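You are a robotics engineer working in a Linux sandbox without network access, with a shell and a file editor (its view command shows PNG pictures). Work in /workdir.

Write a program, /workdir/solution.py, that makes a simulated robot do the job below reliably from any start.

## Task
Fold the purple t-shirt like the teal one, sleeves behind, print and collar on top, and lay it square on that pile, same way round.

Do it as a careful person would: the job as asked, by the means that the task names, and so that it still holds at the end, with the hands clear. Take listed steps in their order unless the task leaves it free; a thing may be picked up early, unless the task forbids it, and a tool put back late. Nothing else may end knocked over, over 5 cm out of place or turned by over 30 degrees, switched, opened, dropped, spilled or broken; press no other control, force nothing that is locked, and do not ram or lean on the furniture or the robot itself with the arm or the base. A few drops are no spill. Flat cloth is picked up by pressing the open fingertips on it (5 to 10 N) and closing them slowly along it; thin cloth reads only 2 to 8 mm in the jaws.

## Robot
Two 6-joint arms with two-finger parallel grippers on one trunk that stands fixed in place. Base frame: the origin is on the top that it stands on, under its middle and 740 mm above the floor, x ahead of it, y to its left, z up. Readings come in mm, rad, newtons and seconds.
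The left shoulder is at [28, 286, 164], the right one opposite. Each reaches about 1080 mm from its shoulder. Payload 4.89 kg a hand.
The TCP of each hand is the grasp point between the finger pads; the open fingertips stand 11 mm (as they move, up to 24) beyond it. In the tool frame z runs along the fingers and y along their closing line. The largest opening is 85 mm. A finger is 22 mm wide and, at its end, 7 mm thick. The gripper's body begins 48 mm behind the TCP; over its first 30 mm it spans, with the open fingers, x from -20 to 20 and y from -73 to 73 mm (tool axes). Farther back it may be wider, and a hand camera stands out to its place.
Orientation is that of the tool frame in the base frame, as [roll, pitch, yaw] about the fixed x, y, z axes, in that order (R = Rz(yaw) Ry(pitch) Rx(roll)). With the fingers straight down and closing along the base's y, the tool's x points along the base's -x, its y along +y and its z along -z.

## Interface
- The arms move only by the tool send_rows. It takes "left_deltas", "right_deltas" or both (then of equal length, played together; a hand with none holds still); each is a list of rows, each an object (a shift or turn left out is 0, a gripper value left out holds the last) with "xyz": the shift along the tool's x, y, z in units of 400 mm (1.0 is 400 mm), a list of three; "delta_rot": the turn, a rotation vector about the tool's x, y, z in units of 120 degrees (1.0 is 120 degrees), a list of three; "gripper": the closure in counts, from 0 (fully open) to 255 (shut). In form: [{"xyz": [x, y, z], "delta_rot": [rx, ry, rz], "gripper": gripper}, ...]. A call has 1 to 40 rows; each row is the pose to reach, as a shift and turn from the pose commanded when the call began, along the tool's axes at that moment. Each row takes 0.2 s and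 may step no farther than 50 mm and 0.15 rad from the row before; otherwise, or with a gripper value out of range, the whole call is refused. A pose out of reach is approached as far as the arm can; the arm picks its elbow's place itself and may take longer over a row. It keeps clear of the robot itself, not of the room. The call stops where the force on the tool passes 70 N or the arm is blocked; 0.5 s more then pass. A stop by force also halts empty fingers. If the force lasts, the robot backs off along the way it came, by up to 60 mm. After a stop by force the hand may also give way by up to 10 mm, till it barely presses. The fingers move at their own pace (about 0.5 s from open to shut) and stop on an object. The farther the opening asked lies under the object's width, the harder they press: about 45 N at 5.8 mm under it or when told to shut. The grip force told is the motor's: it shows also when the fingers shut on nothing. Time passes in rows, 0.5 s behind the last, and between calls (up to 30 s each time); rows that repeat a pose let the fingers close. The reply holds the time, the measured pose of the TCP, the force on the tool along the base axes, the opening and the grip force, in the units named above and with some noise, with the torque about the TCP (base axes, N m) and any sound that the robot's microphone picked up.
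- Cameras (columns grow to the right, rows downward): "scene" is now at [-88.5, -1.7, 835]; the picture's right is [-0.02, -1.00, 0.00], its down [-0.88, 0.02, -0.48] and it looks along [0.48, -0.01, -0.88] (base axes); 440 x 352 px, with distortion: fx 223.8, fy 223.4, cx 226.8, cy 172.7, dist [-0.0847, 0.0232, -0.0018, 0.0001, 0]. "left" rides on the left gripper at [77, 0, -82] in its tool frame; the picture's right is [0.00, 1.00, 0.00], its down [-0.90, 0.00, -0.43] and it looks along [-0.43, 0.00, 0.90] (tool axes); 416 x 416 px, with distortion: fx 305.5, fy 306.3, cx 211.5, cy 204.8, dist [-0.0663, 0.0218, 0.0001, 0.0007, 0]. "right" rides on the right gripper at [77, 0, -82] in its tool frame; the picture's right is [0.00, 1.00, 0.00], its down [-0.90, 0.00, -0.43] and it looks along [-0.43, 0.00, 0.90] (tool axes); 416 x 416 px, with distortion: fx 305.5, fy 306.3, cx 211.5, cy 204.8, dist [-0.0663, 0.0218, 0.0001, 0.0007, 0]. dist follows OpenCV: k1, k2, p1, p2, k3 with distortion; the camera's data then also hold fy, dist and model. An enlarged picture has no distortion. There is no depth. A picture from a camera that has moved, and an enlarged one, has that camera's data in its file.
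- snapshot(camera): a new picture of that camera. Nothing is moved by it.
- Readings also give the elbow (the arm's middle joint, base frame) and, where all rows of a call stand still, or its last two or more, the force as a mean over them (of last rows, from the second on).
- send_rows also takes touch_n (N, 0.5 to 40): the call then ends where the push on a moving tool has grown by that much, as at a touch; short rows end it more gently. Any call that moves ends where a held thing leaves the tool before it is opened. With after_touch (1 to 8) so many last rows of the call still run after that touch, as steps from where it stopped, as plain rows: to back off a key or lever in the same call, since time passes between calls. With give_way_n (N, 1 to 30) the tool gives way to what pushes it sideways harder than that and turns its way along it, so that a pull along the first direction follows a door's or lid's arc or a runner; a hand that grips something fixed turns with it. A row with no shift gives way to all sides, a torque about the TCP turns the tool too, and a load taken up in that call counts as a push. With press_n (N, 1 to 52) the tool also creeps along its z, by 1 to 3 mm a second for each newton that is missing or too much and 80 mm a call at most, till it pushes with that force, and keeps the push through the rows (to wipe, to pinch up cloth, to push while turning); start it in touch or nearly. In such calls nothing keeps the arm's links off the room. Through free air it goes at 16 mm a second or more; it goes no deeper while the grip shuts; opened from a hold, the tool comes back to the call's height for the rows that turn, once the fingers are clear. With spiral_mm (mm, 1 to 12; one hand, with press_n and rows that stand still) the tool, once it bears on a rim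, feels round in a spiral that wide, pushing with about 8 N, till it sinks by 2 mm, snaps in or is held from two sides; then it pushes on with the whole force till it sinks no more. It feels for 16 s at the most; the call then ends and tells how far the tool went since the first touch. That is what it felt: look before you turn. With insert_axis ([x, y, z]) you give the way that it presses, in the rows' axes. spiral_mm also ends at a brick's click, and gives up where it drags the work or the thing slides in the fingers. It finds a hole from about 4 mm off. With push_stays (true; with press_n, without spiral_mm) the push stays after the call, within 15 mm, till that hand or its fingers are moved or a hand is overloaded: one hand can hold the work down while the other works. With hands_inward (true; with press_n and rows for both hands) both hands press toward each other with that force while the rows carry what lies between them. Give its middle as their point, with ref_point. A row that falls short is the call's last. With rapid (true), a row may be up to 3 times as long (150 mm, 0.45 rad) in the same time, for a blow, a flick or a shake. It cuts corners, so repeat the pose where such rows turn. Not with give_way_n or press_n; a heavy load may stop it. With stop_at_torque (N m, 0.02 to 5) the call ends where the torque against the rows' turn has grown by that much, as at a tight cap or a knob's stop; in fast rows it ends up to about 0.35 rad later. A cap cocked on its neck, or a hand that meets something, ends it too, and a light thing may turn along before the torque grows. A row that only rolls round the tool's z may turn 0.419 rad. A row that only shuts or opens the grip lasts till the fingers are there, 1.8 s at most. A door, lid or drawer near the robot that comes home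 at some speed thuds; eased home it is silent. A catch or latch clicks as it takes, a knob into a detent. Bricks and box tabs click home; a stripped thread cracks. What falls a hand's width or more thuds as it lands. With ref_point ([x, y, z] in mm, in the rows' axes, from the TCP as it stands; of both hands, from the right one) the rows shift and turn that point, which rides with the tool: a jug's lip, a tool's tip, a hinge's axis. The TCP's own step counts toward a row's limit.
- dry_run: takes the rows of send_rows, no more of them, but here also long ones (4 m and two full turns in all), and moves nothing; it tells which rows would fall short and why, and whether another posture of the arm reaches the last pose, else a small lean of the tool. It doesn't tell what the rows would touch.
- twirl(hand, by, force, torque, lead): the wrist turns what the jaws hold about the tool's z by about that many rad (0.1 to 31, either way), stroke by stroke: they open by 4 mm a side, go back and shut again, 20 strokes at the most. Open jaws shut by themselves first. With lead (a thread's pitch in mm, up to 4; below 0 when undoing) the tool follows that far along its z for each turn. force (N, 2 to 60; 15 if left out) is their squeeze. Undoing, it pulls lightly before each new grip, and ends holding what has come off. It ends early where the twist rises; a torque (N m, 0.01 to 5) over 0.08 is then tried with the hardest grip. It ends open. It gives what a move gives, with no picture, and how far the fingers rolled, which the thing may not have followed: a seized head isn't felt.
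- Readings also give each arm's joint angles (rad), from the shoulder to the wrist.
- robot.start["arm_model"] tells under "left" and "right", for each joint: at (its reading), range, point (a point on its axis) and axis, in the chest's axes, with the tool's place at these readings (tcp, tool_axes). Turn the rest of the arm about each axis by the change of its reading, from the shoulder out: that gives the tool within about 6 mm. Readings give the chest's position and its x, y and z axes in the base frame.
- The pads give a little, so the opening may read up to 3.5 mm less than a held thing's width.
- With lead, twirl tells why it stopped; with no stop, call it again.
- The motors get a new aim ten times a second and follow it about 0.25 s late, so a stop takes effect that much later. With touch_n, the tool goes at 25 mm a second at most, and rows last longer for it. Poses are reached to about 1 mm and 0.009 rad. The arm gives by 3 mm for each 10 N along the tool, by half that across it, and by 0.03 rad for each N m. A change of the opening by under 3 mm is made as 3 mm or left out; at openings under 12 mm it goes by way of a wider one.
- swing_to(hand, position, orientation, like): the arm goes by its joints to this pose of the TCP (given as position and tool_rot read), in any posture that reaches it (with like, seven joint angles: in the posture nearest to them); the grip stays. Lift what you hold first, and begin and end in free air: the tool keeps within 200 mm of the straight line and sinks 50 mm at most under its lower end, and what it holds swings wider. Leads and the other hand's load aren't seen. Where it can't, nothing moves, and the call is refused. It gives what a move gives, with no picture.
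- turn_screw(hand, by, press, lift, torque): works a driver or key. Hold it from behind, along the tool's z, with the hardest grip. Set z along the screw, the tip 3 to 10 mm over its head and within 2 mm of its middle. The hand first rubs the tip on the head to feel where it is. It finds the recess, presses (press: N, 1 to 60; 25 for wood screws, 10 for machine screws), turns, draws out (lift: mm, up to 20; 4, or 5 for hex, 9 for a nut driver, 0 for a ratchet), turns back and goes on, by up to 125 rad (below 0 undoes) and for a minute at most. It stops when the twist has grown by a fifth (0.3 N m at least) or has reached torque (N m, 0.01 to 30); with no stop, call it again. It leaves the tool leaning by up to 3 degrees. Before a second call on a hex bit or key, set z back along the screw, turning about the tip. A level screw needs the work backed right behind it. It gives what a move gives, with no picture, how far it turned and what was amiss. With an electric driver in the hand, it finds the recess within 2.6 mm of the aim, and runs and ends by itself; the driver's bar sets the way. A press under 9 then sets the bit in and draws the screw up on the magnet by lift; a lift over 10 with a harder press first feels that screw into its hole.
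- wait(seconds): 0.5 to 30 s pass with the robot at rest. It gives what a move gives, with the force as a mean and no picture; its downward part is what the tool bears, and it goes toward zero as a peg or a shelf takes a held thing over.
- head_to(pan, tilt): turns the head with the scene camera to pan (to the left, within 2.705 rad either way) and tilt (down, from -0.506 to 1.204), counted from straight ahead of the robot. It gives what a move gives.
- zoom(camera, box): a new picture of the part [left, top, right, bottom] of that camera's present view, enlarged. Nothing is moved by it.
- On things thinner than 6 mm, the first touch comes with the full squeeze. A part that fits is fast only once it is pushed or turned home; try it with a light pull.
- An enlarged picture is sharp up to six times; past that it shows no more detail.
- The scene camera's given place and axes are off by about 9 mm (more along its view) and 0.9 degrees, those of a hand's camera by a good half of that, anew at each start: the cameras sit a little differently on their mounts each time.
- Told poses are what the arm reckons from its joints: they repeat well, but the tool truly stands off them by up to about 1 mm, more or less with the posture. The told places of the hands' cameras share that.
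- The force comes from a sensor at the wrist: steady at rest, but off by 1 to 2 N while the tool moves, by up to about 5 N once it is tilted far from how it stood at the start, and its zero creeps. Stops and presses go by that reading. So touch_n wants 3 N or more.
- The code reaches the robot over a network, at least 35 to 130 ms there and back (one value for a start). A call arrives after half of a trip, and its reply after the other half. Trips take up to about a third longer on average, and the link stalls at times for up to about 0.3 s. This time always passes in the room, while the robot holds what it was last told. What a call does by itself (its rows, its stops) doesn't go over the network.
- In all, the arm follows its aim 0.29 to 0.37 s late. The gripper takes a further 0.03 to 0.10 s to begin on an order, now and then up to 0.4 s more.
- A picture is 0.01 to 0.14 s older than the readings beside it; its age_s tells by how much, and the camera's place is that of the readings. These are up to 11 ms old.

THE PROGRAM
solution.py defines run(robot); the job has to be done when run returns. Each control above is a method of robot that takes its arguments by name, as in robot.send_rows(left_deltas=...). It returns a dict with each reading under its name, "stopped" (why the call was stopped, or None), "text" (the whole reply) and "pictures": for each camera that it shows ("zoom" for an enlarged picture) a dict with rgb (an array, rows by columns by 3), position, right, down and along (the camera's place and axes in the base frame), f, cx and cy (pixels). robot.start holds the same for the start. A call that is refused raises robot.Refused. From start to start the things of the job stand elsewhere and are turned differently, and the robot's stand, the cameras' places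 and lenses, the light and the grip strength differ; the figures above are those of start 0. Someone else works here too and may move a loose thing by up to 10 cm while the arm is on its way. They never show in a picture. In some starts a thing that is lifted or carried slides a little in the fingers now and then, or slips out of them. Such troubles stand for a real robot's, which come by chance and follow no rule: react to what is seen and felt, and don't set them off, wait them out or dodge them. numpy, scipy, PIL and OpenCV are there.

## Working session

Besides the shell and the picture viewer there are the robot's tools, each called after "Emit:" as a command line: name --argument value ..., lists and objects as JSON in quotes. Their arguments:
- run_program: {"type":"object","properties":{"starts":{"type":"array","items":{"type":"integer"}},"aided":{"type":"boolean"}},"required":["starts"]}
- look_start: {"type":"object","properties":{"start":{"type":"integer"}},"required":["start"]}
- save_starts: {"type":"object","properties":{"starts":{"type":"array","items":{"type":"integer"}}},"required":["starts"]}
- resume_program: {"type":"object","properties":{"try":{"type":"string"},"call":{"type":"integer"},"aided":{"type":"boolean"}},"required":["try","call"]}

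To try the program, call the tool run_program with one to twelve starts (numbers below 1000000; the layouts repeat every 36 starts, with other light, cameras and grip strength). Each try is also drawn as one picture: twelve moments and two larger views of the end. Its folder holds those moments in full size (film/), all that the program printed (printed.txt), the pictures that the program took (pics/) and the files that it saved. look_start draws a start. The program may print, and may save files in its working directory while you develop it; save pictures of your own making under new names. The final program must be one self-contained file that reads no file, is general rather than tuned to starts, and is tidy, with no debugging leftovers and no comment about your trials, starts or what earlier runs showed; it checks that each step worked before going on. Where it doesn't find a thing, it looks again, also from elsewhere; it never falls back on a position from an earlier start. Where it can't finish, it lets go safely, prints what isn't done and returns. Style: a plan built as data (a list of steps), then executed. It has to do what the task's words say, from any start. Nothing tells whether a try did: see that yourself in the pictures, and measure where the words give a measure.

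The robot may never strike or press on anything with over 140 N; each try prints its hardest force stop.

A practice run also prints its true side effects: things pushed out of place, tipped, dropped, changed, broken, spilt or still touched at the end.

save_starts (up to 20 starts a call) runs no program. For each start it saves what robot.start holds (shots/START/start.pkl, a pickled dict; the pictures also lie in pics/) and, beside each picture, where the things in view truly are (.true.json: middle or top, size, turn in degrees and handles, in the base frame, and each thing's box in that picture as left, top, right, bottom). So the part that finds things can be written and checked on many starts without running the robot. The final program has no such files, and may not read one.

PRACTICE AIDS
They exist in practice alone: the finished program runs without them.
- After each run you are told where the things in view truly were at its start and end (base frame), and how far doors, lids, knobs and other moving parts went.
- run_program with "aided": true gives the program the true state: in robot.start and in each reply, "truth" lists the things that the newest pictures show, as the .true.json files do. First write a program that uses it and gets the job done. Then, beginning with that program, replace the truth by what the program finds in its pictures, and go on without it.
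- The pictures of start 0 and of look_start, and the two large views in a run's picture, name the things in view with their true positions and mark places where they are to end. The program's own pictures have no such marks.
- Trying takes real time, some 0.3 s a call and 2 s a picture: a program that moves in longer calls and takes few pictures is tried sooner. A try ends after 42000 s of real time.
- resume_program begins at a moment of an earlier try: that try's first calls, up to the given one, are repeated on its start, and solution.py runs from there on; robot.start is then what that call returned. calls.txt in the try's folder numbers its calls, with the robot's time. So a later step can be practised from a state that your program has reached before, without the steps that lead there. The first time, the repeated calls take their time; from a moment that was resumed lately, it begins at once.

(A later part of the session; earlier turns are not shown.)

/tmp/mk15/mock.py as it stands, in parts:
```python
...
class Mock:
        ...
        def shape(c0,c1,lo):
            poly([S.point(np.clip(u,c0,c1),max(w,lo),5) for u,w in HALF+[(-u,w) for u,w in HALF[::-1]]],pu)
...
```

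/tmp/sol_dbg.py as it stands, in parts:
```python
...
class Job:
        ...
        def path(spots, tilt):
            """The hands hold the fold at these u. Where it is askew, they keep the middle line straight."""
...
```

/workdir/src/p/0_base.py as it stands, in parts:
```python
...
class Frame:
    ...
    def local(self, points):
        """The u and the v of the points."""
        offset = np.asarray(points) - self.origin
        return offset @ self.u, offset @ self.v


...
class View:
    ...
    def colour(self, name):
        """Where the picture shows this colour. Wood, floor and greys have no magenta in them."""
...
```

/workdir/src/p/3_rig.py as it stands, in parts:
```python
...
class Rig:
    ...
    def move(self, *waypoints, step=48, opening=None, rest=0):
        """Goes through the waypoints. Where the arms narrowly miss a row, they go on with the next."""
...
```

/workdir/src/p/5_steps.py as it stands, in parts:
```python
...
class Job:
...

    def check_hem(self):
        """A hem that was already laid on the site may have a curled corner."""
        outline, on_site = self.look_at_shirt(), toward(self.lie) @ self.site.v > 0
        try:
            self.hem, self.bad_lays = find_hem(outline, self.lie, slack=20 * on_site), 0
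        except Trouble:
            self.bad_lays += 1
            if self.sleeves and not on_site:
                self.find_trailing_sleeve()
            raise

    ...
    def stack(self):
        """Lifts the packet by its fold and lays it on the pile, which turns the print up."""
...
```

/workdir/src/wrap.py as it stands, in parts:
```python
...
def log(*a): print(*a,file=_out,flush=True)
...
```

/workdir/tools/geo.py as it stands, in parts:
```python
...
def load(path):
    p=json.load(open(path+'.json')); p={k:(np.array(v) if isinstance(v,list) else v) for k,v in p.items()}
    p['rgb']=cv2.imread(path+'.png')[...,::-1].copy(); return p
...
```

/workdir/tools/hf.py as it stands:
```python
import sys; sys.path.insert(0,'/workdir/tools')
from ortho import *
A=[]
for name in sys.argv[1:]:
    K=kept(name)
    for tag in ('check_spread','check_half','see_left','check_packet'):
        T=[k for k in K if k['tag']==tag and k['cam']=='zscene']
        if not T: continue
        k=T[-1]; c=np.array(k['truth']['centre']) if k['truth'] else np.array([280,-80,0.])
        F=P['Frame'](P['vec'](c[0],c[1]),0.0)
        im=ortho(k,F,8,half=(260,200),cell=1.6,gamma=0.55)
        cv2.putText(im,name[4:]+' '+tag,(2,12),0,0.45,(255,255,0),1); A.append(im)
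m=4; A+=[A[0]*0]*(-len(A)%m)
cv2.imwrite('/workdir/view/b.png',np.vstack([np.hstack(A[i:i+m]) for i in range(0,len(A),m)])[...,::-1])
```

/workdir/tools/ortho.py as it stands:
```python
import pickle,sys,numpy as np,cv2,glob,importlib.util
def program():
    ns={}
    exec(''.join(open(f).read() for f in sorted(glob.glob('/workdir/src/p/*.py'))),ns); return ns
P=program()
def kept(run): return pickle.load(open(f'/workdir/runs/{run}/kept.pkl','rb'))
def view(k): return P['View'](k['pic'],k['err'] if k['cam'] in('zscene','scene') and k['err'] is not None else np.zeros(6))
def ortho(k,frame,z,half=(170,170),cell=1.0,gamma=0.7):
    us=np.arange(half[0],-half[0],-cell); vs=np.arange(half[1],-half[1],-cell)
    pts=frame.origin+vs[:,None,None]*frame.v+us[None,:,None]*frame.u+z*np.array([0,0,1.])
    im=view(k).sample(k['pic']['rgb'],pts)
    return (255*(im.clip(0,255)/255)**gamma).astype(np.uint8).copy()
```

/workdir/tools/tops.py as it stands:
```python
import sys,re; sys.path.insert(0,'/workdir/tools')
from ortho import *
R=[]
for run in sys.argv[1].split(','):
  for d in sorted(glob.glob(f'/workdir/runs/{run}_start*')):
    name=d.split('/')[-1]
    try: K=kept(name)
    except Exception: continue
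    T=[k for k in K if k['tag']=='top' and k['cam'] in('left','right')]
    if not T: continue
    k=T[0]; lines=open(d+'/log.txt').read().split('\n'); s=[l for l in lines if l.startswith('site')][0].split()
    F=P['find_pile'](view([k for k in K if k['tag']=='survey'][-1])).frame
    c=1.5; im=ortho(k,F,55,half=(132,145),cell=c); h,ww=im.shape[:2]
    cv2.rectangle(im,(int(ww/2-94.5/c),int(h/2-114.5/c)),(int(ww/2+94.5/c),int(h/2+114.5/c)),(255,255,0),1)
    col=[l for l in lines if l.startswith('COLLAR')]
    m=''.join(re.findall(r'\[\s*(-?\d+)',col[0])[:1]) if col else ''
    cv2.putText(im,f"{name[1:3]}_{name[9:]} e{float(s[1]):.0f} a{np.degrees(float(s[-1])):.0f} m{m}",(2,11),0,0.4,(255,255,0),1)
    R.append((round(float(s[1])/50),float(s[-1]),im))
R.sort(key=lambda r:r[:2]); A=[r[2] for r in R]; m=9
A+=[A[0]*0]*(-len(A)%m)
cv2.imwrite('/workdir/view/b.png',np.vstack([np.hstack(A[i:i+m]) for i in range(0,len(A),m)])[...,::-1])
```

```bash
cd /workdir && python3 tools/tops.py 036 && python3 -c "
import cv2
im=cv2.imread('view/b.png'); print(im.shape)
w=im.shape[1]//9
cv2.imwrite('view/b.png',cv2.resize(im[:,:7*w],None,fx=1.3,fy=1.3,interpolation=cv2.INTER_CUBIC))"; for s in 32 29 65 0; do echo == $s; grep -v "dry:" runs/036_start$s/log.txt | grep -A30 "HALF" | grep -v MISS | cut -c1-200; done
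```

```text
(194, 1584, 3)
== 32
HALF [ 76. -72.   0.] 0.0 width 312 length 220 u -249 189
short_left send_rows 16  t 114.1 real 1477  l[96, 75, 74] w36.4 r[210, 102, 94] w36.4
!! short_left Trouble('a move fell short (out of reach)')
short_left send_rows 4  t 115.7 real 1478  l[95, 75, 164] w40.4 r[210, 101, 185] w40.4
short_left send_rows 3  t 118.8 real 1485  l[96, 75, 74] w36.4 r[210, 101, 73] w36.4
short_left send_rows 3  t 120.1 real 1487  l[95, 75, 71] w36.4 r[210, 101, 58] w36.4
!! short_left Trouble("something is in the fingers' way")
short_left send_rows 4  t 121.7 real 1488  l[95, 75, 160] w40.4 r[209, 101, 149] w40.4
short_left send_rows 2  t 125.0 real 1498  l[96, 74, 140] w36.4 r[209, 102, 122] w36.4
short_left send_rows 2  t 126.2 real 1499  l[96, 75, 93] w36.4 r[209, 102, 73] w36.4
!! short_left Trouble('a move fell short (out of reach)')
short_left send_rows 4  t 127.7 real 1500  l[96, 76, 183] w40.4 r[209, 102, 164] w40.4
short_left send_rows 3  t 130.7 real 1509  l[96, 75, 137] w36.4 r[209, 102, 121] w36.4
short_left send_rows 2  t 131.9 real 1510  l[96, 75, 73] w36.4 r[210, 102, 73] w36.4
short_left send_rows 3  t 134.3 real 1542  l[96, 75, 30] w36.4 r[210, 102, 32] w36.4
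short_left send_rows 6 P t 142.1 real 1762  l[95, 74, 28] w6.8 r[209, 102, 30] w8.4
WAYS [('l', (0.25, 0), [-1.0, 0.0], [-0.13, 0.0], np.float64(0.9)), ('r', (0.5, 0), [1.0, -0.0], [-0.13, 0.0], np.float64(0.7))]
short_left send_rows 8  t 144.4 real 1825  l[95, -45, 39] w2.4 r[209, -72, 39] w3.6
short_left send_rows 4  t 146.5 real 1863  l[94, -58, 124] w24.4 r[210, -99, 123] w24.4
see_left send_rows 17  t 150.8 real 1869  l[480, 495, 303] w24.4 r[560, -168, 380] w24.4
LEFT [ 72. -68.   0.] 0.01
!! short_right OutOfReach('the hands cannot get at the cloth')
== 29
HALF [170. -71.   0.] -0.03 width 309 length 227 u -178 211
short_left send_rows 16  t 119.4 real 1736  l[190, 78, 72] w36.0 r[310, 112, 70] w36.0
short_left send_rows 3  t 121.8 real 1758  l[191, 78, 31] w36.0 r[311, 111, 28] w36.0
short_left send_rows 6 P t 124.7 real 1830  l[191, 78, 28] w3.2 r[310, 111, 26] w2.5
WAYS [('l', (0.25, 0), [-1.0, 0.0], [0.0, 0.0], np.float64(0.2)), ('r', (0.5, 0), [1.0, -0.0], [-0.13, 0.0], np.float64(0.8))]
short_left send_rows 8  t 127.1 real 1881  l[187, -46, 40] w2.9 r[303, -86, 40] w2.5
short_left send_rows 4  t 129.2 real 1941  l[186, -59, 123] w24.1 r[303, -113, 123] w24.5
see_left send_rows 17  t 133.4 real 1945  l[562, 168, 376] w24.1 r[561, -169, 378] w24.5
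LEFT [166. -61.   0.] -0.05
short_right send_rows 17  t 138.8 real 1955  l[287, -214, 69] w36.0 r[192, -215, 70] w36.4
!! short_right Trouble('a move fell short (out of reach)')
short_right send_rows 4  t 140.0 real 1956  l[286, -209, 72] w40.0 r[191, -217, 74] w40.3
short_right send_rows 3  t 144.4 real 1974 stopped in row 2 (left hand): the force on the tool passed its limit at 100 N (the readings are from after the stop) (hand on the other arm); the commanded p
!! short_right Trouble('a move fell short (stopped in row 2 (left hand): the force on the tool passed its limit at 100 N (the readings are from after the stop) (hand on the other arm); the commanded p
short_right send_rows 4  t 146.0 real 1976  l[285, -207, 167] w40.0 r[191, -217, 170] w40.3
short_right send_rows 3  t 147.8 real 1980  l[283, -209, 71] w36.0 r[173, -214, 67] w36.4
!! short_right Trouble('a move fell short (out of reach)')
short_right send_rows 4  t 149.3 real 1981  l[282, -208, 71] w40.0 r[173, -213, 66] w40.3
short_right send_rows 3  t 152.2 real 1989  l[302, -245, 73] w36.0 r[178, -211, 78] w36.4
!! short_right Trouble('a move fell short (out of reach)')
short_right send_rows 4  t 153.9 real 1991  l[302, -245, 164] w40.0 r[178, -211, 168] w40.3
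== 65
HALF [174. -71.   0.] -0.07 width 304 length 215 u -182 186
short_left send_rows 16  t 114.7 real 1582  l[247, 86, 70] w36.1 r[354, 49, 69] w36.1
short_left send_rows 3  t 117.1 real 1612  l[246, 86, 29] w36.4 r[354, 49, 29] w36.1
short_left send_rows 6 P t 124.7 real 1860  l[247, 86, 30] w8.4 r[354, 49, 30] w3.6
WAYS [('l', (0.25, 0), [-1.0, 0.1], [0.0, 0.0], np.float64(0.1)), ('r', (0.5, 0), [1.0, -0.1], [0.0, 0.0], np.float64(0.4))]
short_left send_rows 8  t 127.0 real 1933  l[237, -55, 49] w4.5 r[348, -49, 41] w3.6
short_left send_rows 4  t 128.7 real 1990  l[236, -69, 134] w24.4 r[346, -76, 125] w24.4
see_left send_rows 16  t 132.7 real 2015  l[560, 170, 381] w24.4 r[559, -170, 378] w24.4
LEFT [171. -62.   0.] -0.04
short_right send_rows 17  t 137.8 real 2023  l[334, -222, 71] w36.4 r[228, -226, 69] w36.4
short_right send_rows 3  t 139.3 real 2028 stopped in row 2 (left hand): the force on the tool changed by as much as was asked (hand on the other arm); the commanded pose now lies on the row's line, a
!! short_right Trouble("something is in the fingers' way")
short_right send_rows 4  t 140.8 real 2030  l[333, -220, 149] w40.3 r[227, -226, 147] w40.3
short_right send_rows 2  t 142.5 real 2034  l[335, -220, 73] w36.4 r[229, -226, 71] w36.4
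!! short_right Trouble('a move fell short (out of reach)')
short_right send_rows 4  t 143.8 real 2035  l[330, -216, 123] w40.3 r[224, -218, 122] w40.3
short_right send_rows 3  t 147.4 real 2046 stopped in row 2 (left hand): the force on the tool passed its limit at 99 N (the readings are from after the stop) (hand on the other arm); the commanded po
!! short_right Trouble('a move fell short (stopped in row 2 (left hand): the force on the tool passed its limit at 99 N (the readings are from after the stop) (hand on the other arm); the commanded po
short_right send_rows 4  t 148.9 real 2047  l[328, -215, 218] w39.2 r[222, -218, 216] w40.3
short_right send_rows 4  t 151.1 real 2051  l[336, -230, 72] w36.4 r[227, -222, 72] w36.4
short_right send_rows 3  t 153.5 real 2089  l[336, -230, 29] w36.4 r[227, -223, 30] w36.4
short_right send_rows 6 P t 160.8 real 2459  l[337, -230, 28] w8.4 r[227, -224, 30] w5.3
WAYS [('l', (0.5, 0), [1.0, -0.0], [0.0, 0.0], np.float64(0.3)), ('r', (0.25, 0), [-1.0, 0.0], [0.0, 0.0], np.float64(0.0))]
short_right send_rows 8  t 163.1 real 2558  l[342, -78, 47] w3.6 r[232, -84, 47] w5.3
short_right send_rows 4  t 164.8 real 2618  l[344, -52, 131] w24.4 r[233, -71, 131] w24.1
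check_packet send_rows 17  t 169.0 real 2649  l[562, 169, 380] w24.4 r[562, -168, 376] w24.1
stack send_rows 12  t 173.2 real 2655  l[185, -6, 79] w46.5 r[175, -140, 77] w45.9
stack send_rows 3  t 175.6 real 2706  l[185, -7, 37] w46.5 r[176, -139, 35] w45.9
== 0
HALF [296. -67.   0.] -0.16 width 305 length 228 u -242 229
short_left send_rows 15  t 126.5 real 1827  l[334, 78, 73] w36.0 r[464, 125, 75] w35.7
short_left send_rows 3  t 128.9 real 1844  l[334, 78, 30] w36.0 r[464, 125, 33] w35.7
short_left send_rows 6 P t 131.8 real 1903  l[335, 77, 28] w3.6 r[462, 125, 26] w2.4
WAYS [('l', (0.5, 0), [-1.0, 0.2], [0.0, 0.0], np.float64(-0.6)), ('r', (0.5, 0), [1.0, -0.2], [-0.25, 0.04], np.float64(1.4))]
short_left send_rows 8  t 134.2 real 1986  l[314, -49, 39] w3.6 r[425, -120, 39] w2.4
short_left send_rows 4  t 135.9 real 2034  l[310, -75, 123] w23.7 r[421, -147, 123] w23.7
see_left send_rows 16  t 140.0 real 2037  l[561, 169, 380] w23.7 r[560, -170, 380] w23.7
LEFT [289. -44.   0.] -0.16
!! short_right OutOfReach('the hands cannot get at the cloth')
!! short_right OutOfReach('the hands cannot get at the cloth')
!! short_right OutOfReach('the hands cannot get at the cloth')
!! short_right OutOfReach('the hands cannot get at the cloth')
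```

View /workdir/view/b.png

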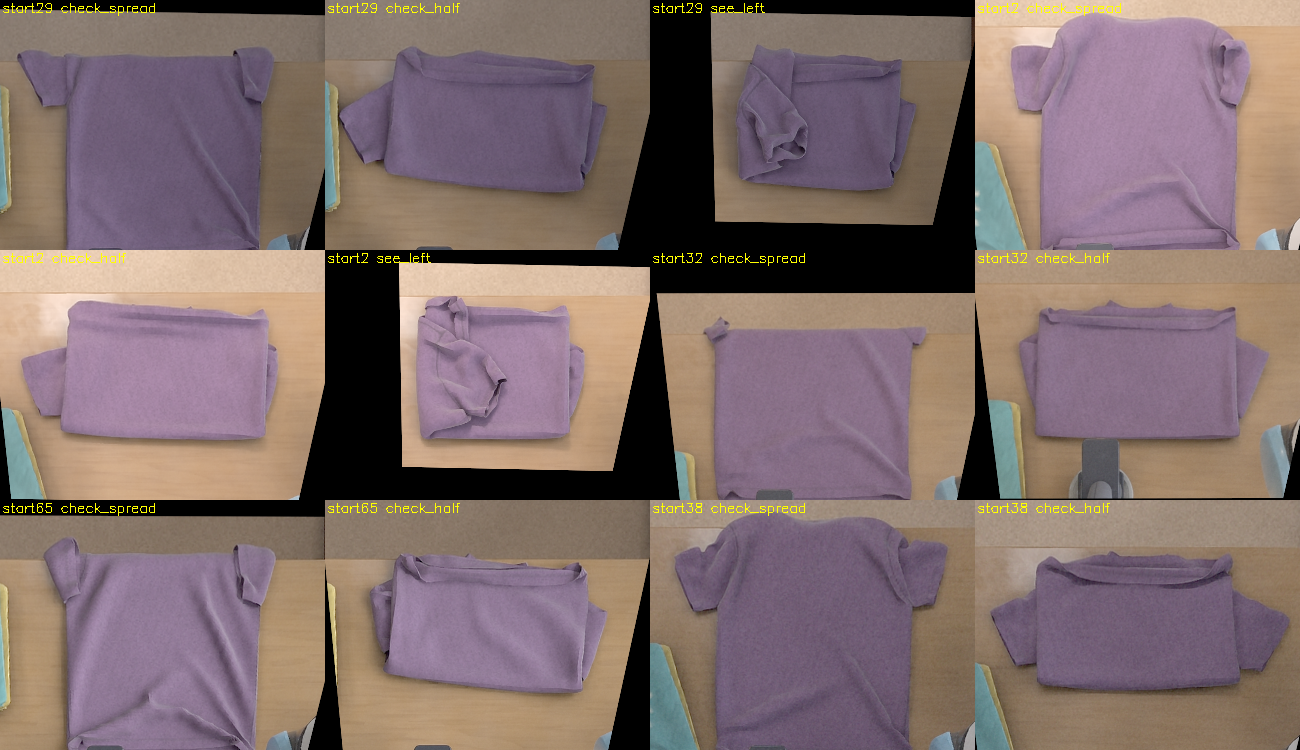

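```bash
cd /workdir && grep -v "dry:" runs/036_start2/log.txt | grep -A40 "HALF" | grep -v MISS | cut -c1-200; python3 tools/hf.py 036_start2 036_start51 036_start13 036_start5
```

```text
HALF [209. -70.   0.] 0.04 width 294 length 229 u -199 234
short_left send_rows 11  t 111.9 real 1668  l[264, 126, 72] w36.0 r[385, 75, 72] w36.5
short_left send_rows 3  t 114.5 real 1689  l[264, 126, 30] w36.0 r[385, 75, 30] w36.5
short_left send_rows 6 P t 117.7 real 1782  l[265, 125, 27] w3.1 r[384, 75, 29] w3.6
WAYS [('l', (0.5, 0), [-1.0, -0.0], [0.0, 0.0], np.float64(-0.4)), ('r', (0.5, 0), [-0.9, -0.0], [-0.38, -0.01], np.float64(1.1))]
short_left send_rows 8  t 120.0 real 1844  l[272, -81, 38] w3.1 r[388, -34, 40] w3.6
short_left send_rows 4  t 121.7 real 1870  l[272, -107, 123] w24.5 r[389, -59, 124] w24.5
see_left send_rows 11  t 123.0 real 1871  l[315, -67, 193] w24.5 r[423, -82, 202] w24.5
see_left send_rows 9  t 123.9 real 1872  l[326, -56, 201] w24.5 r[432, -88, 213] w24.5
see_left send_rows 9  t 126.5 real 1874  l[561, 170, 380] w24.5 r[560, -170, 380] w24.5
LEFT [207. -56.   0.] 0.07
short_right send_rows 16  t 131.4 real 1881  l[390, -215, 72] w36.5 r[280, -223, 73] w36.5
short_right send_rows 3  t 133.8 real 1900  l[390, -215, 30] w36.5 r[280, -222, 30] w36.5
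short_right send_rows 6 P t 141.1 real 2208  l[390, -215, 29] w8.9 r[281, -222, 29] w8.4
WAYS [('l', (0.5, 0), [1.0, 0.1], [0.0, 0.0], np.float64(0.3)), ('r', (0.25, 0), [-1.0, -0.1], [0.0, 0.0], np.float64(-0.1))]
short_right send_rows 8  t 143.4 real 2300  l[378, -47, 46] w3.6 r[269, -60, 47] w4.8
short_right send_rows 4  t 145.1 real 2363  l[375, -20, 131] w23.5 r[267, -46, 131] w24.0
check_packet send_rows 16  t 149.0 real 2383  l[558, 171, 380] w23.5 r[560, -170, 380] w24.0
stack send_rows 12  t 167.3 real 2423  l[216, -76, 79] w46.3
stack send_rows 3  t 169.7 real 2486  l[216, -76, 37] w46.3
stack send_rows 6 P t 177.2 real 2743  l[217, -76, 33] w4.3
WAYS [('l', (0, 0.0, 0.6, 0.6), [-0.1, 1.0], [-0.01, 0.13], np.float64(5.2))]
stack send_rows 9  t 179.7 real 2813  l[315, -68, 342] w1.7
stack send_rows 13  t 183.2 real 2896  l[-8, 165, 332] w1.7
stack send_rows 16  t 187.1 real 2997  l[210, 239, 79] w1.7
stack send_rows 2  t 188.3 real 3037  l[224, 244, 80] w1.7
stack send_rows 4  t 190.0 real 3093  l[254, 254, 164] w27.6
check_pile send_rows 9  t 192.5 real 3172  l[561, 167, 378] w27.6
check_pile send_rows 9  t 195.3 real 3273  l[195, 216, 399] w84.7 r[480, -495, 299] w85.2
!! check_pile Trouble('the shirt does not lie square on the pile')
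top send_rows 6  t 197.4 real 3347  l[195, 216, 399] w84.7 r[560, -300, 380] w85.2
top send_rows 9  t 200.0 real 3417  l[561, 170, 380] w84.7 r[560, -170, 380] w85.2
```

View /workdir/view/b.png

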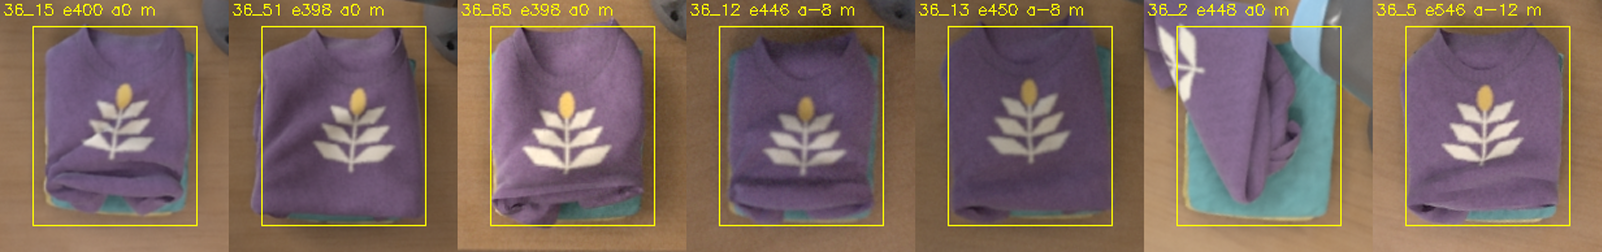

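View /workdir/runs/036_start2/film.png

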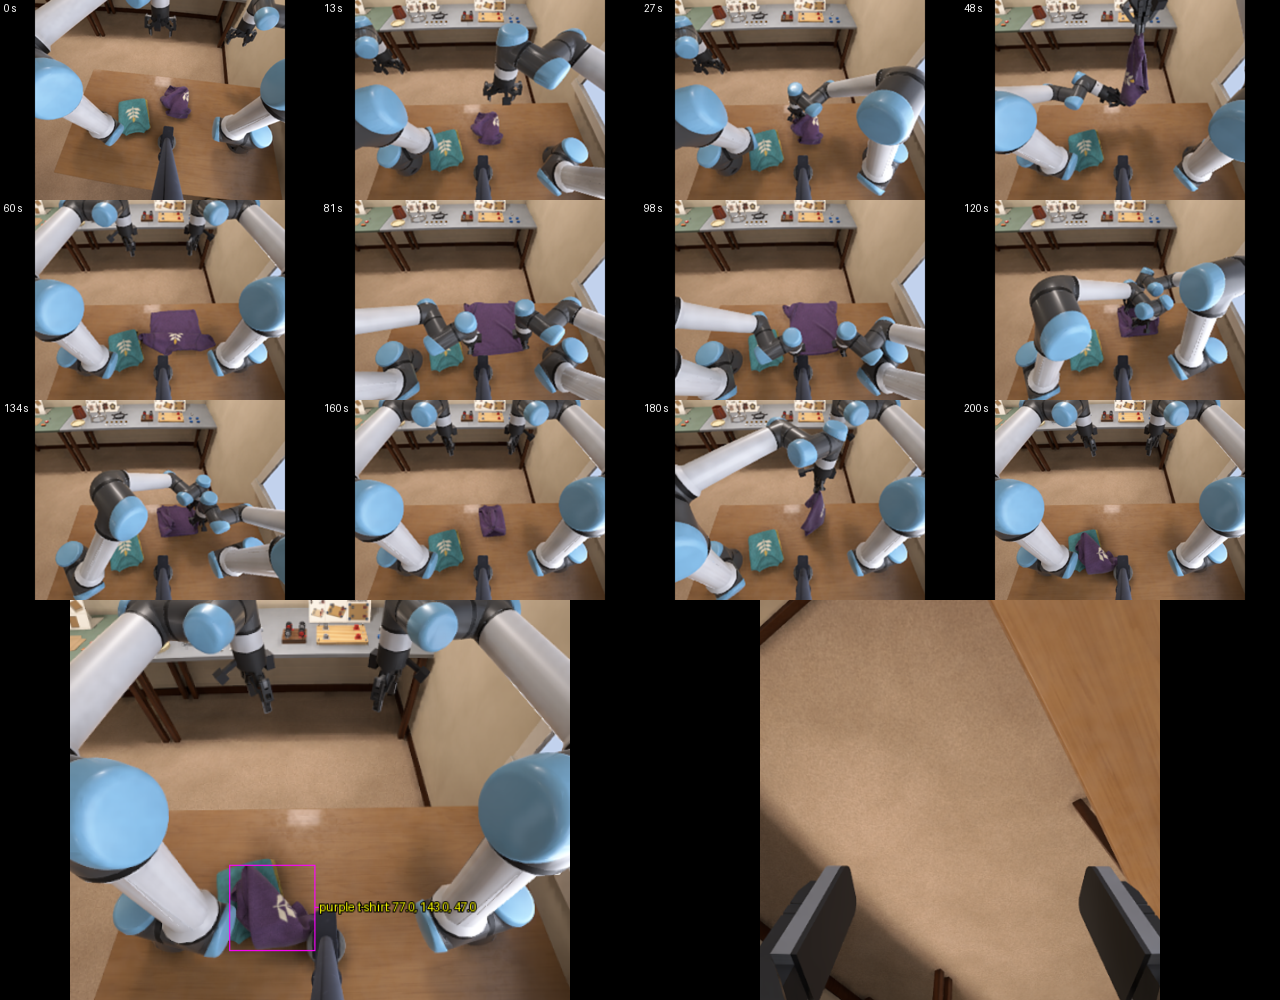

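```bash
cd /workdir && awk '/check_packet send/{f=1} f' runs/036_start2/log.txt | grep "dry:" | sed 's/short by.*//' | cut -c1-130 | sed -E 's/row [0-9, ]+ \(row/(row/' | sort | uniq -c | sort -rn | head -20; grep site runs/036_start2/log.txt; for d in 025_start2 028_start74 029_start110 031_start104 029_start140 028_start68; do echo $d; grep WAYS runs/$d/log.txt | tail -1 | sed 's/np.float64//g'; grep "^stack" runs/$d/log.txt | head -8 | cut -c1-140; done; ls runs | grep -E "^03[0-3]" | tr '\n' ' '
```

```text
      1    dry: left hand would fall short: (row 19: the arm would meet the robot's body; 
      1    dry: left hand would fall short: (row 18: the arm would meet the robot's body; 
site 448.0 [125. 215.   0.] -2.81 [104. -80.   0.] 0.0
site 448.0 [125. 215.   0.] -2.82 [104. -80.   0.] 0.0
025_start2
WAYS [('l', (66, 0.9, 0.6, 0.6), [0.1, 1.0], [0.0, 0.0], (1.4)), ('r', (66, 0.9, 0.9, 0.6), [-0.1, -1.0], [0.0, 0.0], (0.7))]
stack send_rows 11  t 154.0 real 2048  l[238, -14, 78] w46.1 r[227, -145, 78] w46.1
stack send_rows 3  t 156.3 real 2073  l[239, -13, 37] w46.1 r[227, -145, 36] w46.1
stack send_rows 6 P t 164.2 real 2258  l[239, -14, 32] w7.7 r[227, -144, 32] w7.2
stack send_rows 9  t 166.7 real 2309  l[337, -19, 339] w7.2 r[330, -152, 342] w6.5
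stack send_rows 14  t 170.5 real 2383  l[-16, 224, 330] w6.7 r[26, 102, 333] w6.5
stack send_rows 20  t 175.2 real 2491  l[201, 307, 80] w6.5 r[246, 183, 80] w6.0
stack send_rows 4  t 176.9 real 2523  l[231, 317, 164] w28.3 r[276, 192, 164] w28.1
028_start74
WAYS [('l', (66, 0.9, 0.6, 0.6), [0.1, 1.0], [0.01, 0.13], (1.2)), ('r', (66, 0.45, 1.2, 0.6), [-0.1, -1.0], [0.01, 0.13], (0.9))]
stack send_rows 11  t 185.7 real 1513  l[239, -4, 77] w46.4 r[224, -134, 79] w46.1
stack send_rows 3  t 188.1 real 1532  l[240, -3, 35] w46.4 r[225, -134, 37] w46.1
stack send_rows 6 P t 195.8 real 1681  l[240, -3, 34] w6.8 r[225, -133, 34] w7.9
stack send_rows 9  t 198.3 real 1714  l[338, -16, 342] w6.5 r[325, -145, 342] w7.2
stack send_rows 14  t 202.2 real 1764  l[-18, 221, 332] w5.9 r[38, 108, 328] w6.8
stack send_rows 20  t 207.0 real 1838  l[205, 306, 80] w4.9 r[247, 181, 80] w6.8
stack send_rows 4  t 208.7 real 1854  l[235, 315, 164] w28.1 r[276, 190, 164] w28.1
029_start110
WAYS [('l', (66, 0.9, 0.6, 0.6), [-0.1, 1.0], [0.0, 0.0], (1.3)), ('r', (66, 0.45, 1.2, 0.6), [0.1, -1.0], [0.0, 0.0], (0.5))]
stack send_rows 11  t 143.9 real 1318  l[232, -32, 75] w46.4 r[248, -164, 78] w46.0
stack send_rows 3  t 146.3 real 1341  l[233, -32, 34] w46.4 r[249, -164, 36] w46.0
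stack send_rows 6 P t 154.6 real 1545  l[234, -32, 32] w8.6 r[249, -164, 34] w8.2
stack send_rows 9  t 157.1 real 1595  l[336, -27, 344] w7.4 r[345, -157, 337] w7.0
stack send_rows 14  t 160.8 real 1688  l[-15, 225, 337] w7.4 r[40, 110, 325] w6.2
stack send_rows 20  t 165.5 real 1888  l[208, 312, 81] w7.0 r[241, 183, 80] w6.2
stack send_rows 4  t 167.2 real 1935  l[238, 321, 165] w28.5 r[270, 192, 165] w28.5
031_start104
WAYS [('l', None, [-1.0, -0.3], [0.0, 0.0], (-0.1)), ('r', None, [-1.0, -0.3], [0.0, 0.0], (-0.6))]
029_start140
WAYS [('r', None, [0.2, -1.0], [0.0, 0.0], (-0.7))]
028_start68
WAYS [('l', None, [0.4, 0.9], [0.0, 0.0], (-0.5))]
030_start144 030_start145 030_start146 030_start147 030_start148 030_start149 030_start150 030_start151 030_start152 030_start153 030_start154 030_start155 031_start101 031_start104 031_start84 031_start85 031_start86 031_start87 031_start88 031_start89 031_start90 031_start91 031_start92 031_start93 032_start156 032_start157 032_start158 032_start159 032_start160 032_start161 032_start162 032_start163 032_start164 032_start165 032_start166 032_start167 033_start168 033_start169 033_start170 033_start171 033_start172 033_start173 033_start174 033_start176 033_start192 033_start195 033_start198 033_start199 
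```

```bash
cd /workdir && cat > /tmp/rep.py <<'E'
import sys,pickle,collections; sys.path.insert(0,'/workdir/tools')
import numpy as np, glob
import mock as M
def prog(d):
    ns={}; exec(''.join(open(f).read() for f in sorted(glob.glob(f'/workdir/src/{d}/*.py'))),ns); return ns
K=pickle.load(open('/workdir/runs/036_start2/kept.pkl','rb'))
for d in ('p_old12','p'):
    P=prog(d); m=M.Mock(2,P)
    class S: tag='x'
    m.spy=lambda:S
    job=P['Job'](m); rig=job.rig; rig.move(P['PARKED'])
    k=[k for k in K if k['tag']=='check_packet'][-1]; v=P['View'](k['pic'],k['err'])
    job.outline=P['Outline'](v,v.colour('purple'),12,'p')
    k=[k for k in K if k['tag']=='survey'][-1]; job.pile=P['find_pile'](P['View'](k['pic'],k['err'])); job.edge=448
    job.site=P['choose_site'](448,job.pile); job.side={'left':1,'right':-1}
    fr,sl=P['find_packet'](job.outline,job.site.angle); print(d,fr.origin.round(),round(fr.angle,2),round(sl,2))
    C=collections.Counter(); h=P['Rig'].hindrances
    def hin(r,*w):
        x=h(r,*w); C[tuple(x)]+=1; return x
    P['Rig'].hindrances=hin
    pu=P['pick_up']
    class Done(Exception): pass
    def pick(*a,**k):
        o=pu(*a,**k); print([(w.hand,w.style,round(w.cost,1)) for w in o.ways],C); raise Done
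    P['pick_up']=pick
    try: job.stack()
    except Done: pass
E
python3 /tmp/rep.py
```

```text
p_old12 [206. -74.   0.] 0.1 0.11
[('left', (66, 0.9, 0.9, 0.6), np.float64(1.9)), ('right', (66, 0.9, 0.9, 0.6), np.float64(0.8))] Counter({('both',): 183, (): 1})
p [206. -74.   0.] 0.1 0.11
[('left', (66, 0.9, 0.9, 0.6), np.float64(1.9)), ('right', (66, 0.9, 0.9, 0.6), np.float64(0.8))] Counter({('both',): 170, (): 1})
```

```bash
cd /workdir && cat > tools/hfm.py <<'E'
import sys,re; sys.path.insert(0,'/workdir/tools')
from ortho import *
for name in sys.argv[1:]:
    K=kept(name); O={}
    for tag,z in (('check_half',8),('see_left',8),('check_packet',12)):
        T=[k for k in K if k['tag']==tag and k['cam']=='zscene']
        if T: v=view(T[-1]); O[tag]=P['Outline'](v,v.colour('purple'),z,'p')
    if 'check_half' not in O: continue
    L=open(f'/workdir/runs/{name}/log.txt').read().split('\n')
    a=float([l for l in L if l.startswith('site')][-1].split()[-1])
    F,_=P['hem_corners'](O['check_half'],a,4); print(name,[l for l in L if l.startswith(('VARIANT','COLLAR'))])
    for tag,o in O.items():
        u,v=F.local(o.rim); lo,hi=P['rim_span'](o,F,[20,60,100,140,170]); print('  ',tag.ljust(12),'v',round(v.min()),round(v.max()),'left',hi.round(),'right',lo.round())
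    for i,l in enumerate(L):
        if l.startswith('short') and ' P ' in l:
            f=lambda l:[np.round(F.local(np.array(eval(x),float))).tolist() for x in re.findall(r'[lr](\[-?\d+, -?\d+, -?\d+\])',l)]
            print('     ',l.split()[0],f(l),'->',f(L[i+2]),re.findall(r'w[\d.]+',L[i+2]))
E
python3 tools/hfm.py 036_start51 036_start13 036_start5 036_start15 036_start12; python3 tools/hf.py 036_start15 036_start12 036_start65 036_start32
```

```text
036_start51 ['VARIANT [2]', 'COLLAR 315 320']
   check_half   v -8 214 left [160. 185. 188. 181. 158.] right [-167. -174. -184. -192. -163.]
   see_left     v -12 212 left [88. 87. 88. 86. 83.] right [-161. -173. -181. -191. -160.]
   check_packet v -13 211 left [80. 80. 81. 80. 77.] right [-115. -117. -117. -117. -115.]
      short_left [[175.0, 101.0]] -> [[-0.0, 100.0]] ['w3.0']
      short_right [[-169.0, 100.0]] -> [[-12.0, 93.0]] ['w3.0']
036_start13 ['VARIANT [2]', 'COLLAR 352 360']
   check_half   v -5 230 left [163. 205. 224. 232. 155.] right [-167. -173. -189. -196. -174.]
   see_left     v -5 230 left [92. 93. 95. 95. 95.] right [-159. -172. -188. -194. -171.]
   check_packet v -7 227 left [80. 83. 85. 86. 85.] right [ -97. -100. -101. -101. -103.]
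      short_left [[211.0, 100.0]] -> [[-29.0, 100.0]] ['w2.7']
      short_right [[-174.0, 96.0]] -> [[3.0, 97.0]] ['w3.3']
036_start5 ['VARIANT [2]', 'COLLAR 426 401']
   check_half   v -7 224 left [164. 203. 216. 212. 158.] right [-159. -168. -184. -194. -173.]
   see_left     v -7 224 left [84. 90. 94. 94. 93.] right [-159. -168. -184. -195. -174.]
   check_packet v -9 220 left [74. 81. 84. 86. 85.] right [-93. -96. -96. -95. -96.]
      short_left [[203.0, 100.0]] -> [[-22.0, 99.0]] ['w3.2']
      short_right [[-170.0, 100.0]] -> [[-3.0, 97.0]] ['w2.8']
036_start15 ['VARIANT [1]', 'COLLAR 312 313']
   check_half   v -7 227 left [160. 209. 218. 197. 163.] right [-162. -165. -170. -173. -177.]
   see_left     v -10 223 left [94. 98. 97. 93. 91.] right [-149. -152. -161. -166. -165.]
   check_packet v -16 220 left [85. 88. 87. 82. 79.] right [-73. -79. -80. -83. -84.]
      short_left [[147.0, 16.0], [194.0, 134.0]] -> [[28.0, 16.0], [-14.0, 134.0]] ['w2.9', 'w2.6']
      short_right [[-152.0, 127.0], [-133.0, 12.0]] -> [[13.0, 124.0], [-6.0, 6.0]] ['w3.8', 'w3.2']
036_start12 ['VARIANT [1]', 'COLLAR 334 318']
   check_half   v -10 214 left [167. 211. 234. 197. 166.] right [-157. -212. -231. -189. -147.]
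   see_left     v -13 210 left [88. 90. 92. 89. 85.] right [-184. -212. -231. -163. -141.]
   check_packet v -18 204 left [77. 80. 83. 83. 82.] right [-86. -90. -96. -87. -84.]
      short_left [[150.0, 14.0], [212.0, 130.0]] -> [[21.0, 12.0], [-30.0, 131.0]] ['w3.6', 'w2.4']
      short_right [[-157.0, 139.0], [-133.0, 9.0]] -> [[2.0, 137.0], [-22.0, 8.0]] ['w1.6', 'w3.2']
```

View /workdir/view/b.png

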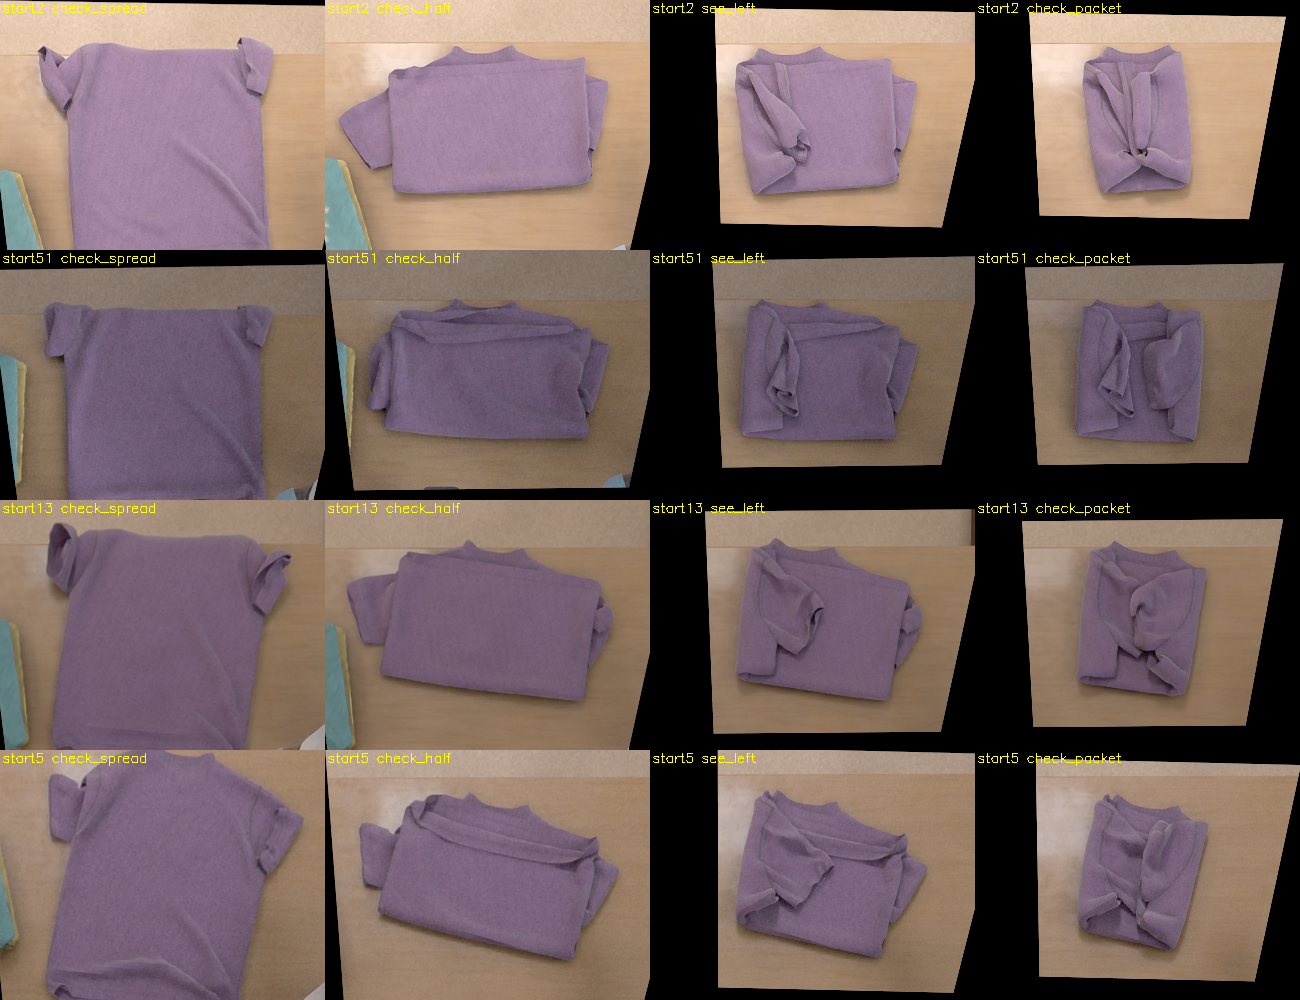

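```bash
cd /workdir && cat > tools/hems.py <<'E'
import sys; sys.path.insert(0,'/workdir/tools')
from ortho import *
R=[]
for name in sys.argv[1:]:
    K=kept(name); A=[]
    T=[k for k in K if k['tag']=='check_hem' and k['cam']=='zscene']
    for a,k in list(zip(T[::2],T[1::2]))[:4]:
        F=P['Frame'](P['vec'](200,-20),0.0)
        im=ortho(a,F,5,half=(350,190),cell=2.0,gamma=0.55); i2=ortho(k,F,5,half=(350,190),cell=2.0,gamma=0.55); m=cv2.erode((i2.sum(-1)>0).astype(np.uint8),np.ones((3,3)))>0; im[m]=i2[m]
        t=k['truth']; 
        if t and 'corners' in t:
            for j,c in enumerate(t['corners']):
                u,v=F.local(np.array(c)); cv2.putText(im,'HHSS'[j],(int((350-u)/2)-4,int((190-v)/2)+4),0,0.45,(0,255,0),1)
        cv2.putText(im,name[1:]+' t%d'%k['t'],(2,12),0,0.45,(255,255,0),1); A.append(im)
    A+=[A[0]*0]*(4-len(A)); R.append(np.hstack(A))
cv2.imwrite('/workdir/view/b.png',np.vstack(R)[...,::-1])
E
python3 tools/hems.py 036_start68 036_start104 035_start140 036_start32 035_start32; python3 -c "
import pickle; K=pickle.load(open('runs/036_start68/kept.pkl','rb')); print(K[-1]['truth'])"; grep -v -e dry: -e MISS runs/036_start68/log.txt | sed -n 8,75p | cut -c1-130
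```

```text
{'name': 'purple t-shirt', 'centre': [149.0, 13.0, 27.0], 'corners': [[179.0, 180.0, 48.0], [87.0, 157.0, 66.0], [184.0, -259.0, 11.0], [202.0, -246.0, 4.0]], 'top_z': 85.0, 'own_corners': [[192.0, -82.0, 2.0], [180.0, -203.0, 2.0], [191.0, 73.0, 9.0], [157.0, 180.0, 43.0]], 'lies_open': 0.29, 'neck': [107.0, 123.0, 27.0]}
lift_shirt send_rows 10  t 17.3 real 28  l[480, 495, 300] w85.0 r[170, -108, 370] w85.0
lift_shirt send_rows 4  t 19.1 real 30  l[480, 495, 300] w85.0 r[170, -7, 370] w85.0
lift_shirt send_rows 7  t 21.7 real 33  r[220, 34, 68] w45.2
lift_shirt send_rows 3  t 24.1 real 47  r[220, 34, 27] w45.2
lift_shirt send_rows 6 P t 27.1 real 114  r[221, 34, 26] w2.7
WAYS [('r', None, [-1.0, -0.0], [0.0, 0.0], np.float64(-0.3))]
lift_shirt send_rows 14  t 30.7 real 190  r[236, -64, 617] w2.7
take_sleeves send_rows 21  t 35.7 real 277  l[244, 160, 313] w85.0 r[238, -60, 620] w2.7
take_sleeves send_rows 5  t 37.6 real 314  l[339, 135, 313] w85.0 r[239, -60, 620] w2.7
take_sleeves send_rows 5  t 39.6 real 348  l[414, 71, 313] w85.0 r[239, -60, 620] w2.7
take_sleeves send_rows 6  t 41.7 real 384  l[284, 72, 171] w76.0
take_sleeves send_rows 3  t 43.2 real 412  l[256, -4, 178] w76.0
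take_sleeves send_rows 1  t 45.8 real 465  l[256, -4, 177] w3.1
lay_out send_rows 12  t 49.0 real 544  l[466, 150, 379] w3.1 r[469, -288, 380] w2.7
lay_out send_rows 17  t 53.2 real 681  l[174, 126, 79] w3.1 r[174, -266, 80] w2.7
lay_out send_rows 4  t 55.3 real 713  l[175, 125, 169] w49.5 r[175, -265, 168] w49.9
check_hem send_rows 12  t 58.5 real 717  l[480, 495, 300] w49.5 r[561, -170, 379] w49.9
!! check_hem Trouble('the hem does not lie flat')
lift_shirt send_rows 14  t 62.8 real 722  l[179, -40, 370] w85.0 r[480, -496, 300] w85.0
lift_shirt send_rows 4  t 64.7 real 725  l[180, -140, 369] w85.0 r[480, -496, 300] w85.0
lift_shirt send_rows 13  t 70.3 real 738  l[287, -193, 69] w45.2
lift_shirt send_rows 3  t 72.8 real 749  l[287, -193, 27] w45.2
lift_shirt send_rows 6 P t 80.0 real 908  l[287, -194, 27] w2.3
WAYS [('l', None, [0.0, 1.0], [0.0, 0.0], np.float64(-0.7))]
lift_shirt send_rows 15  t 83.8 real 977  l[236, 64, 616] w2.3
take_sleeves send_rows 21  t 88.8 real 1043  l[239, 59, 620] w2.3 r[244, -160, 312] w85.0
take_sleeves send_rows 5  t 90.7 real 1066  l[239, 59, 620] w2.3 r[340, -136, 312] w85.0
take_sleeves send_rows 5  t 92.6 real 1093  l[239, 59, 620] w2.3 r[415, -73, 312] w85.0
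take_sleeves send_rows 8  t 95.2 real 1127  r[207, -89, 159] w76.4
take_sleeves send_rows 3  t 96.7 real 1152  r[210, -9, 166] w76.4
take_sleeves send_rows 1  t 99.1 real 1210  r[210, -9, 165] w3.1
lay_out send_rows 15  t 102.8 real 1308  l[466, 158, 380] w2.3 r[467, -298, 378] w3.1
lay_out send_rows 17  t 107.0 real 1395  l[175, 125, 80] w2.3 r[174, -266, 78] w2.7
lay_out send_rows 4  t 109.0 real 1427  l[175, 125, 169] w49.9 r[174, -266, 169] w49.9
check_hem send_rows 12  t 112.4 real 1430  l[480, 496, 300] w49.9 r[561, -171, 379] w49.9
!! check_hem Trouble('the hem does not lie flat')
lift_shirt send_rows 10  t 115.8 real 1435  l[480, 496, 300] w85.0 r[170, -131, 369] w84.6
lift_shirt send_rows 4  t 117.6 real 1437  l[480, 496, 300] w85.0 r[171, -30, 369] w84.6
lift_shirt send_rows 18  t 122.3 real 1442  r[234, 9, 69] w44.9
lift_shirt send_rows 3  t 124.8 real 1475  r[234, 10, 28] w45.2
lift_shirt send_rows 6 P t 132.4 real 1666  r[234, 10, 30] w2.3
WAYS [('r', None, [0.7, -0.7], [0.0, 0.0], np.float64(-0.3))]
lift_shirt send_rows 20  t 137.2 real 1760  r[236, -62, 617] w2.0
take_sleeves send_rows 21  t 142.2 real 1812  l[245, 160, 313] w85.0 r[238, -60, 620] w2.0
take_sleeves send_rows 5  t 144.2 real 1831  l[340, 135, 312] w85.0 r[238, -60, 620] w2.0
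take_sleeves send_rows 5  t 146.1 real 1848  l[415, 72, 312] w85.0 r[238, -60, 620] w2.0
take_sleeves send_rows 30  t 153.0 real 1939  l[245, 159, 313] w85.0 r[238, -60, 620] w2.0
take_sleeves send_rows 5  t 154.9 real 1973  l[340, 135, 313] w85.0 r[239, -60, 620] w2.0
take_sleeves send_rows 5  t 156.9 real 2010  l[414, 72, 313] w85.0 r[239, -60, 620] w2.0
take_sleeves send_rows 20  t 161.9 real 2102  l[244, 160, 313] w85.0 r[238, -60, 620] w2.0
take_sleeves send_rows 5  t 163.9 real 2138  l[340, 135, 313] w85.0 r[238, -60, 620] w2.0
take_sleeves send_rows 5  t 165.8 real 2170  l[415, 72, 312] w85.0 r[238, -60, 620] w2.0
take_sleeves send_rows 30  t 172.8 real 2279  l[245, 160, 313] w85.0 r[239, -60, 620] w2.0
take_sleeves send_rows 5  t 174.7 real 2309  l[340, 135, 313] w85.0 r[239, -60, 620] w2.0
take_sleeves send_rows 5  t 176.6 real 2343  l[415, 72, 312] w85.0 r[238, -60, 620] w2.0
take_sleeves send_rows 40  t 185.6 real 2492  l[245, 159, 313] w85.0 r[238, -60, 620] w2.0
take_sleeves send_rows 1  t 186.5 real 2508  l[245, 159, 313] w85.0 r[238, -60, 620] w2.0
take_sleeves send_rows 5  t 188.5 real 2538  l[340, 135, 313] w85.0 r[238, -60, 620] w2.0
take_sleeves send_rows 5  t 190.4 real 2570  l[415, 72, 313] w85.0 r[238, -60, 620] w2.0
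take_sleeves send_rows 8  t 192.9 real 2611  l[186, 20, 116] w76.4
take_sleeves send_rows 3  t 194.5 real 2645  l[199, -46, 138] w76.4
take_sleeves send_rows 1  t 200.3 real 2799  l[199, -46, 138] w3.5
lay_out send_rows 17  t 204.5 real 2913  l[467, 169, 379] w3.5 r[466, -310, 379] w2.0
lay_out send_rows 17  t 208.7 real 3011  l[175, 125, 79] w3.5 r[175, -265, 79] w2.0
lay_out send_rows 4  t 210.7 real 3061  l[175, 125, 170] w49.9 r[174, -265, 169] w50.3
check_hem send_rows 12  t 213.9 real 3087  l[480, 496, 301] w49.9 r[560, -172, 380] w50.3
!! check_hem Trouble('the hem does not lie flat')
lift_shirt send_rows 15  t 218.9 real 3111  l[219, 59, 71] w44.9 r[199, -278, 73] w45.6
```

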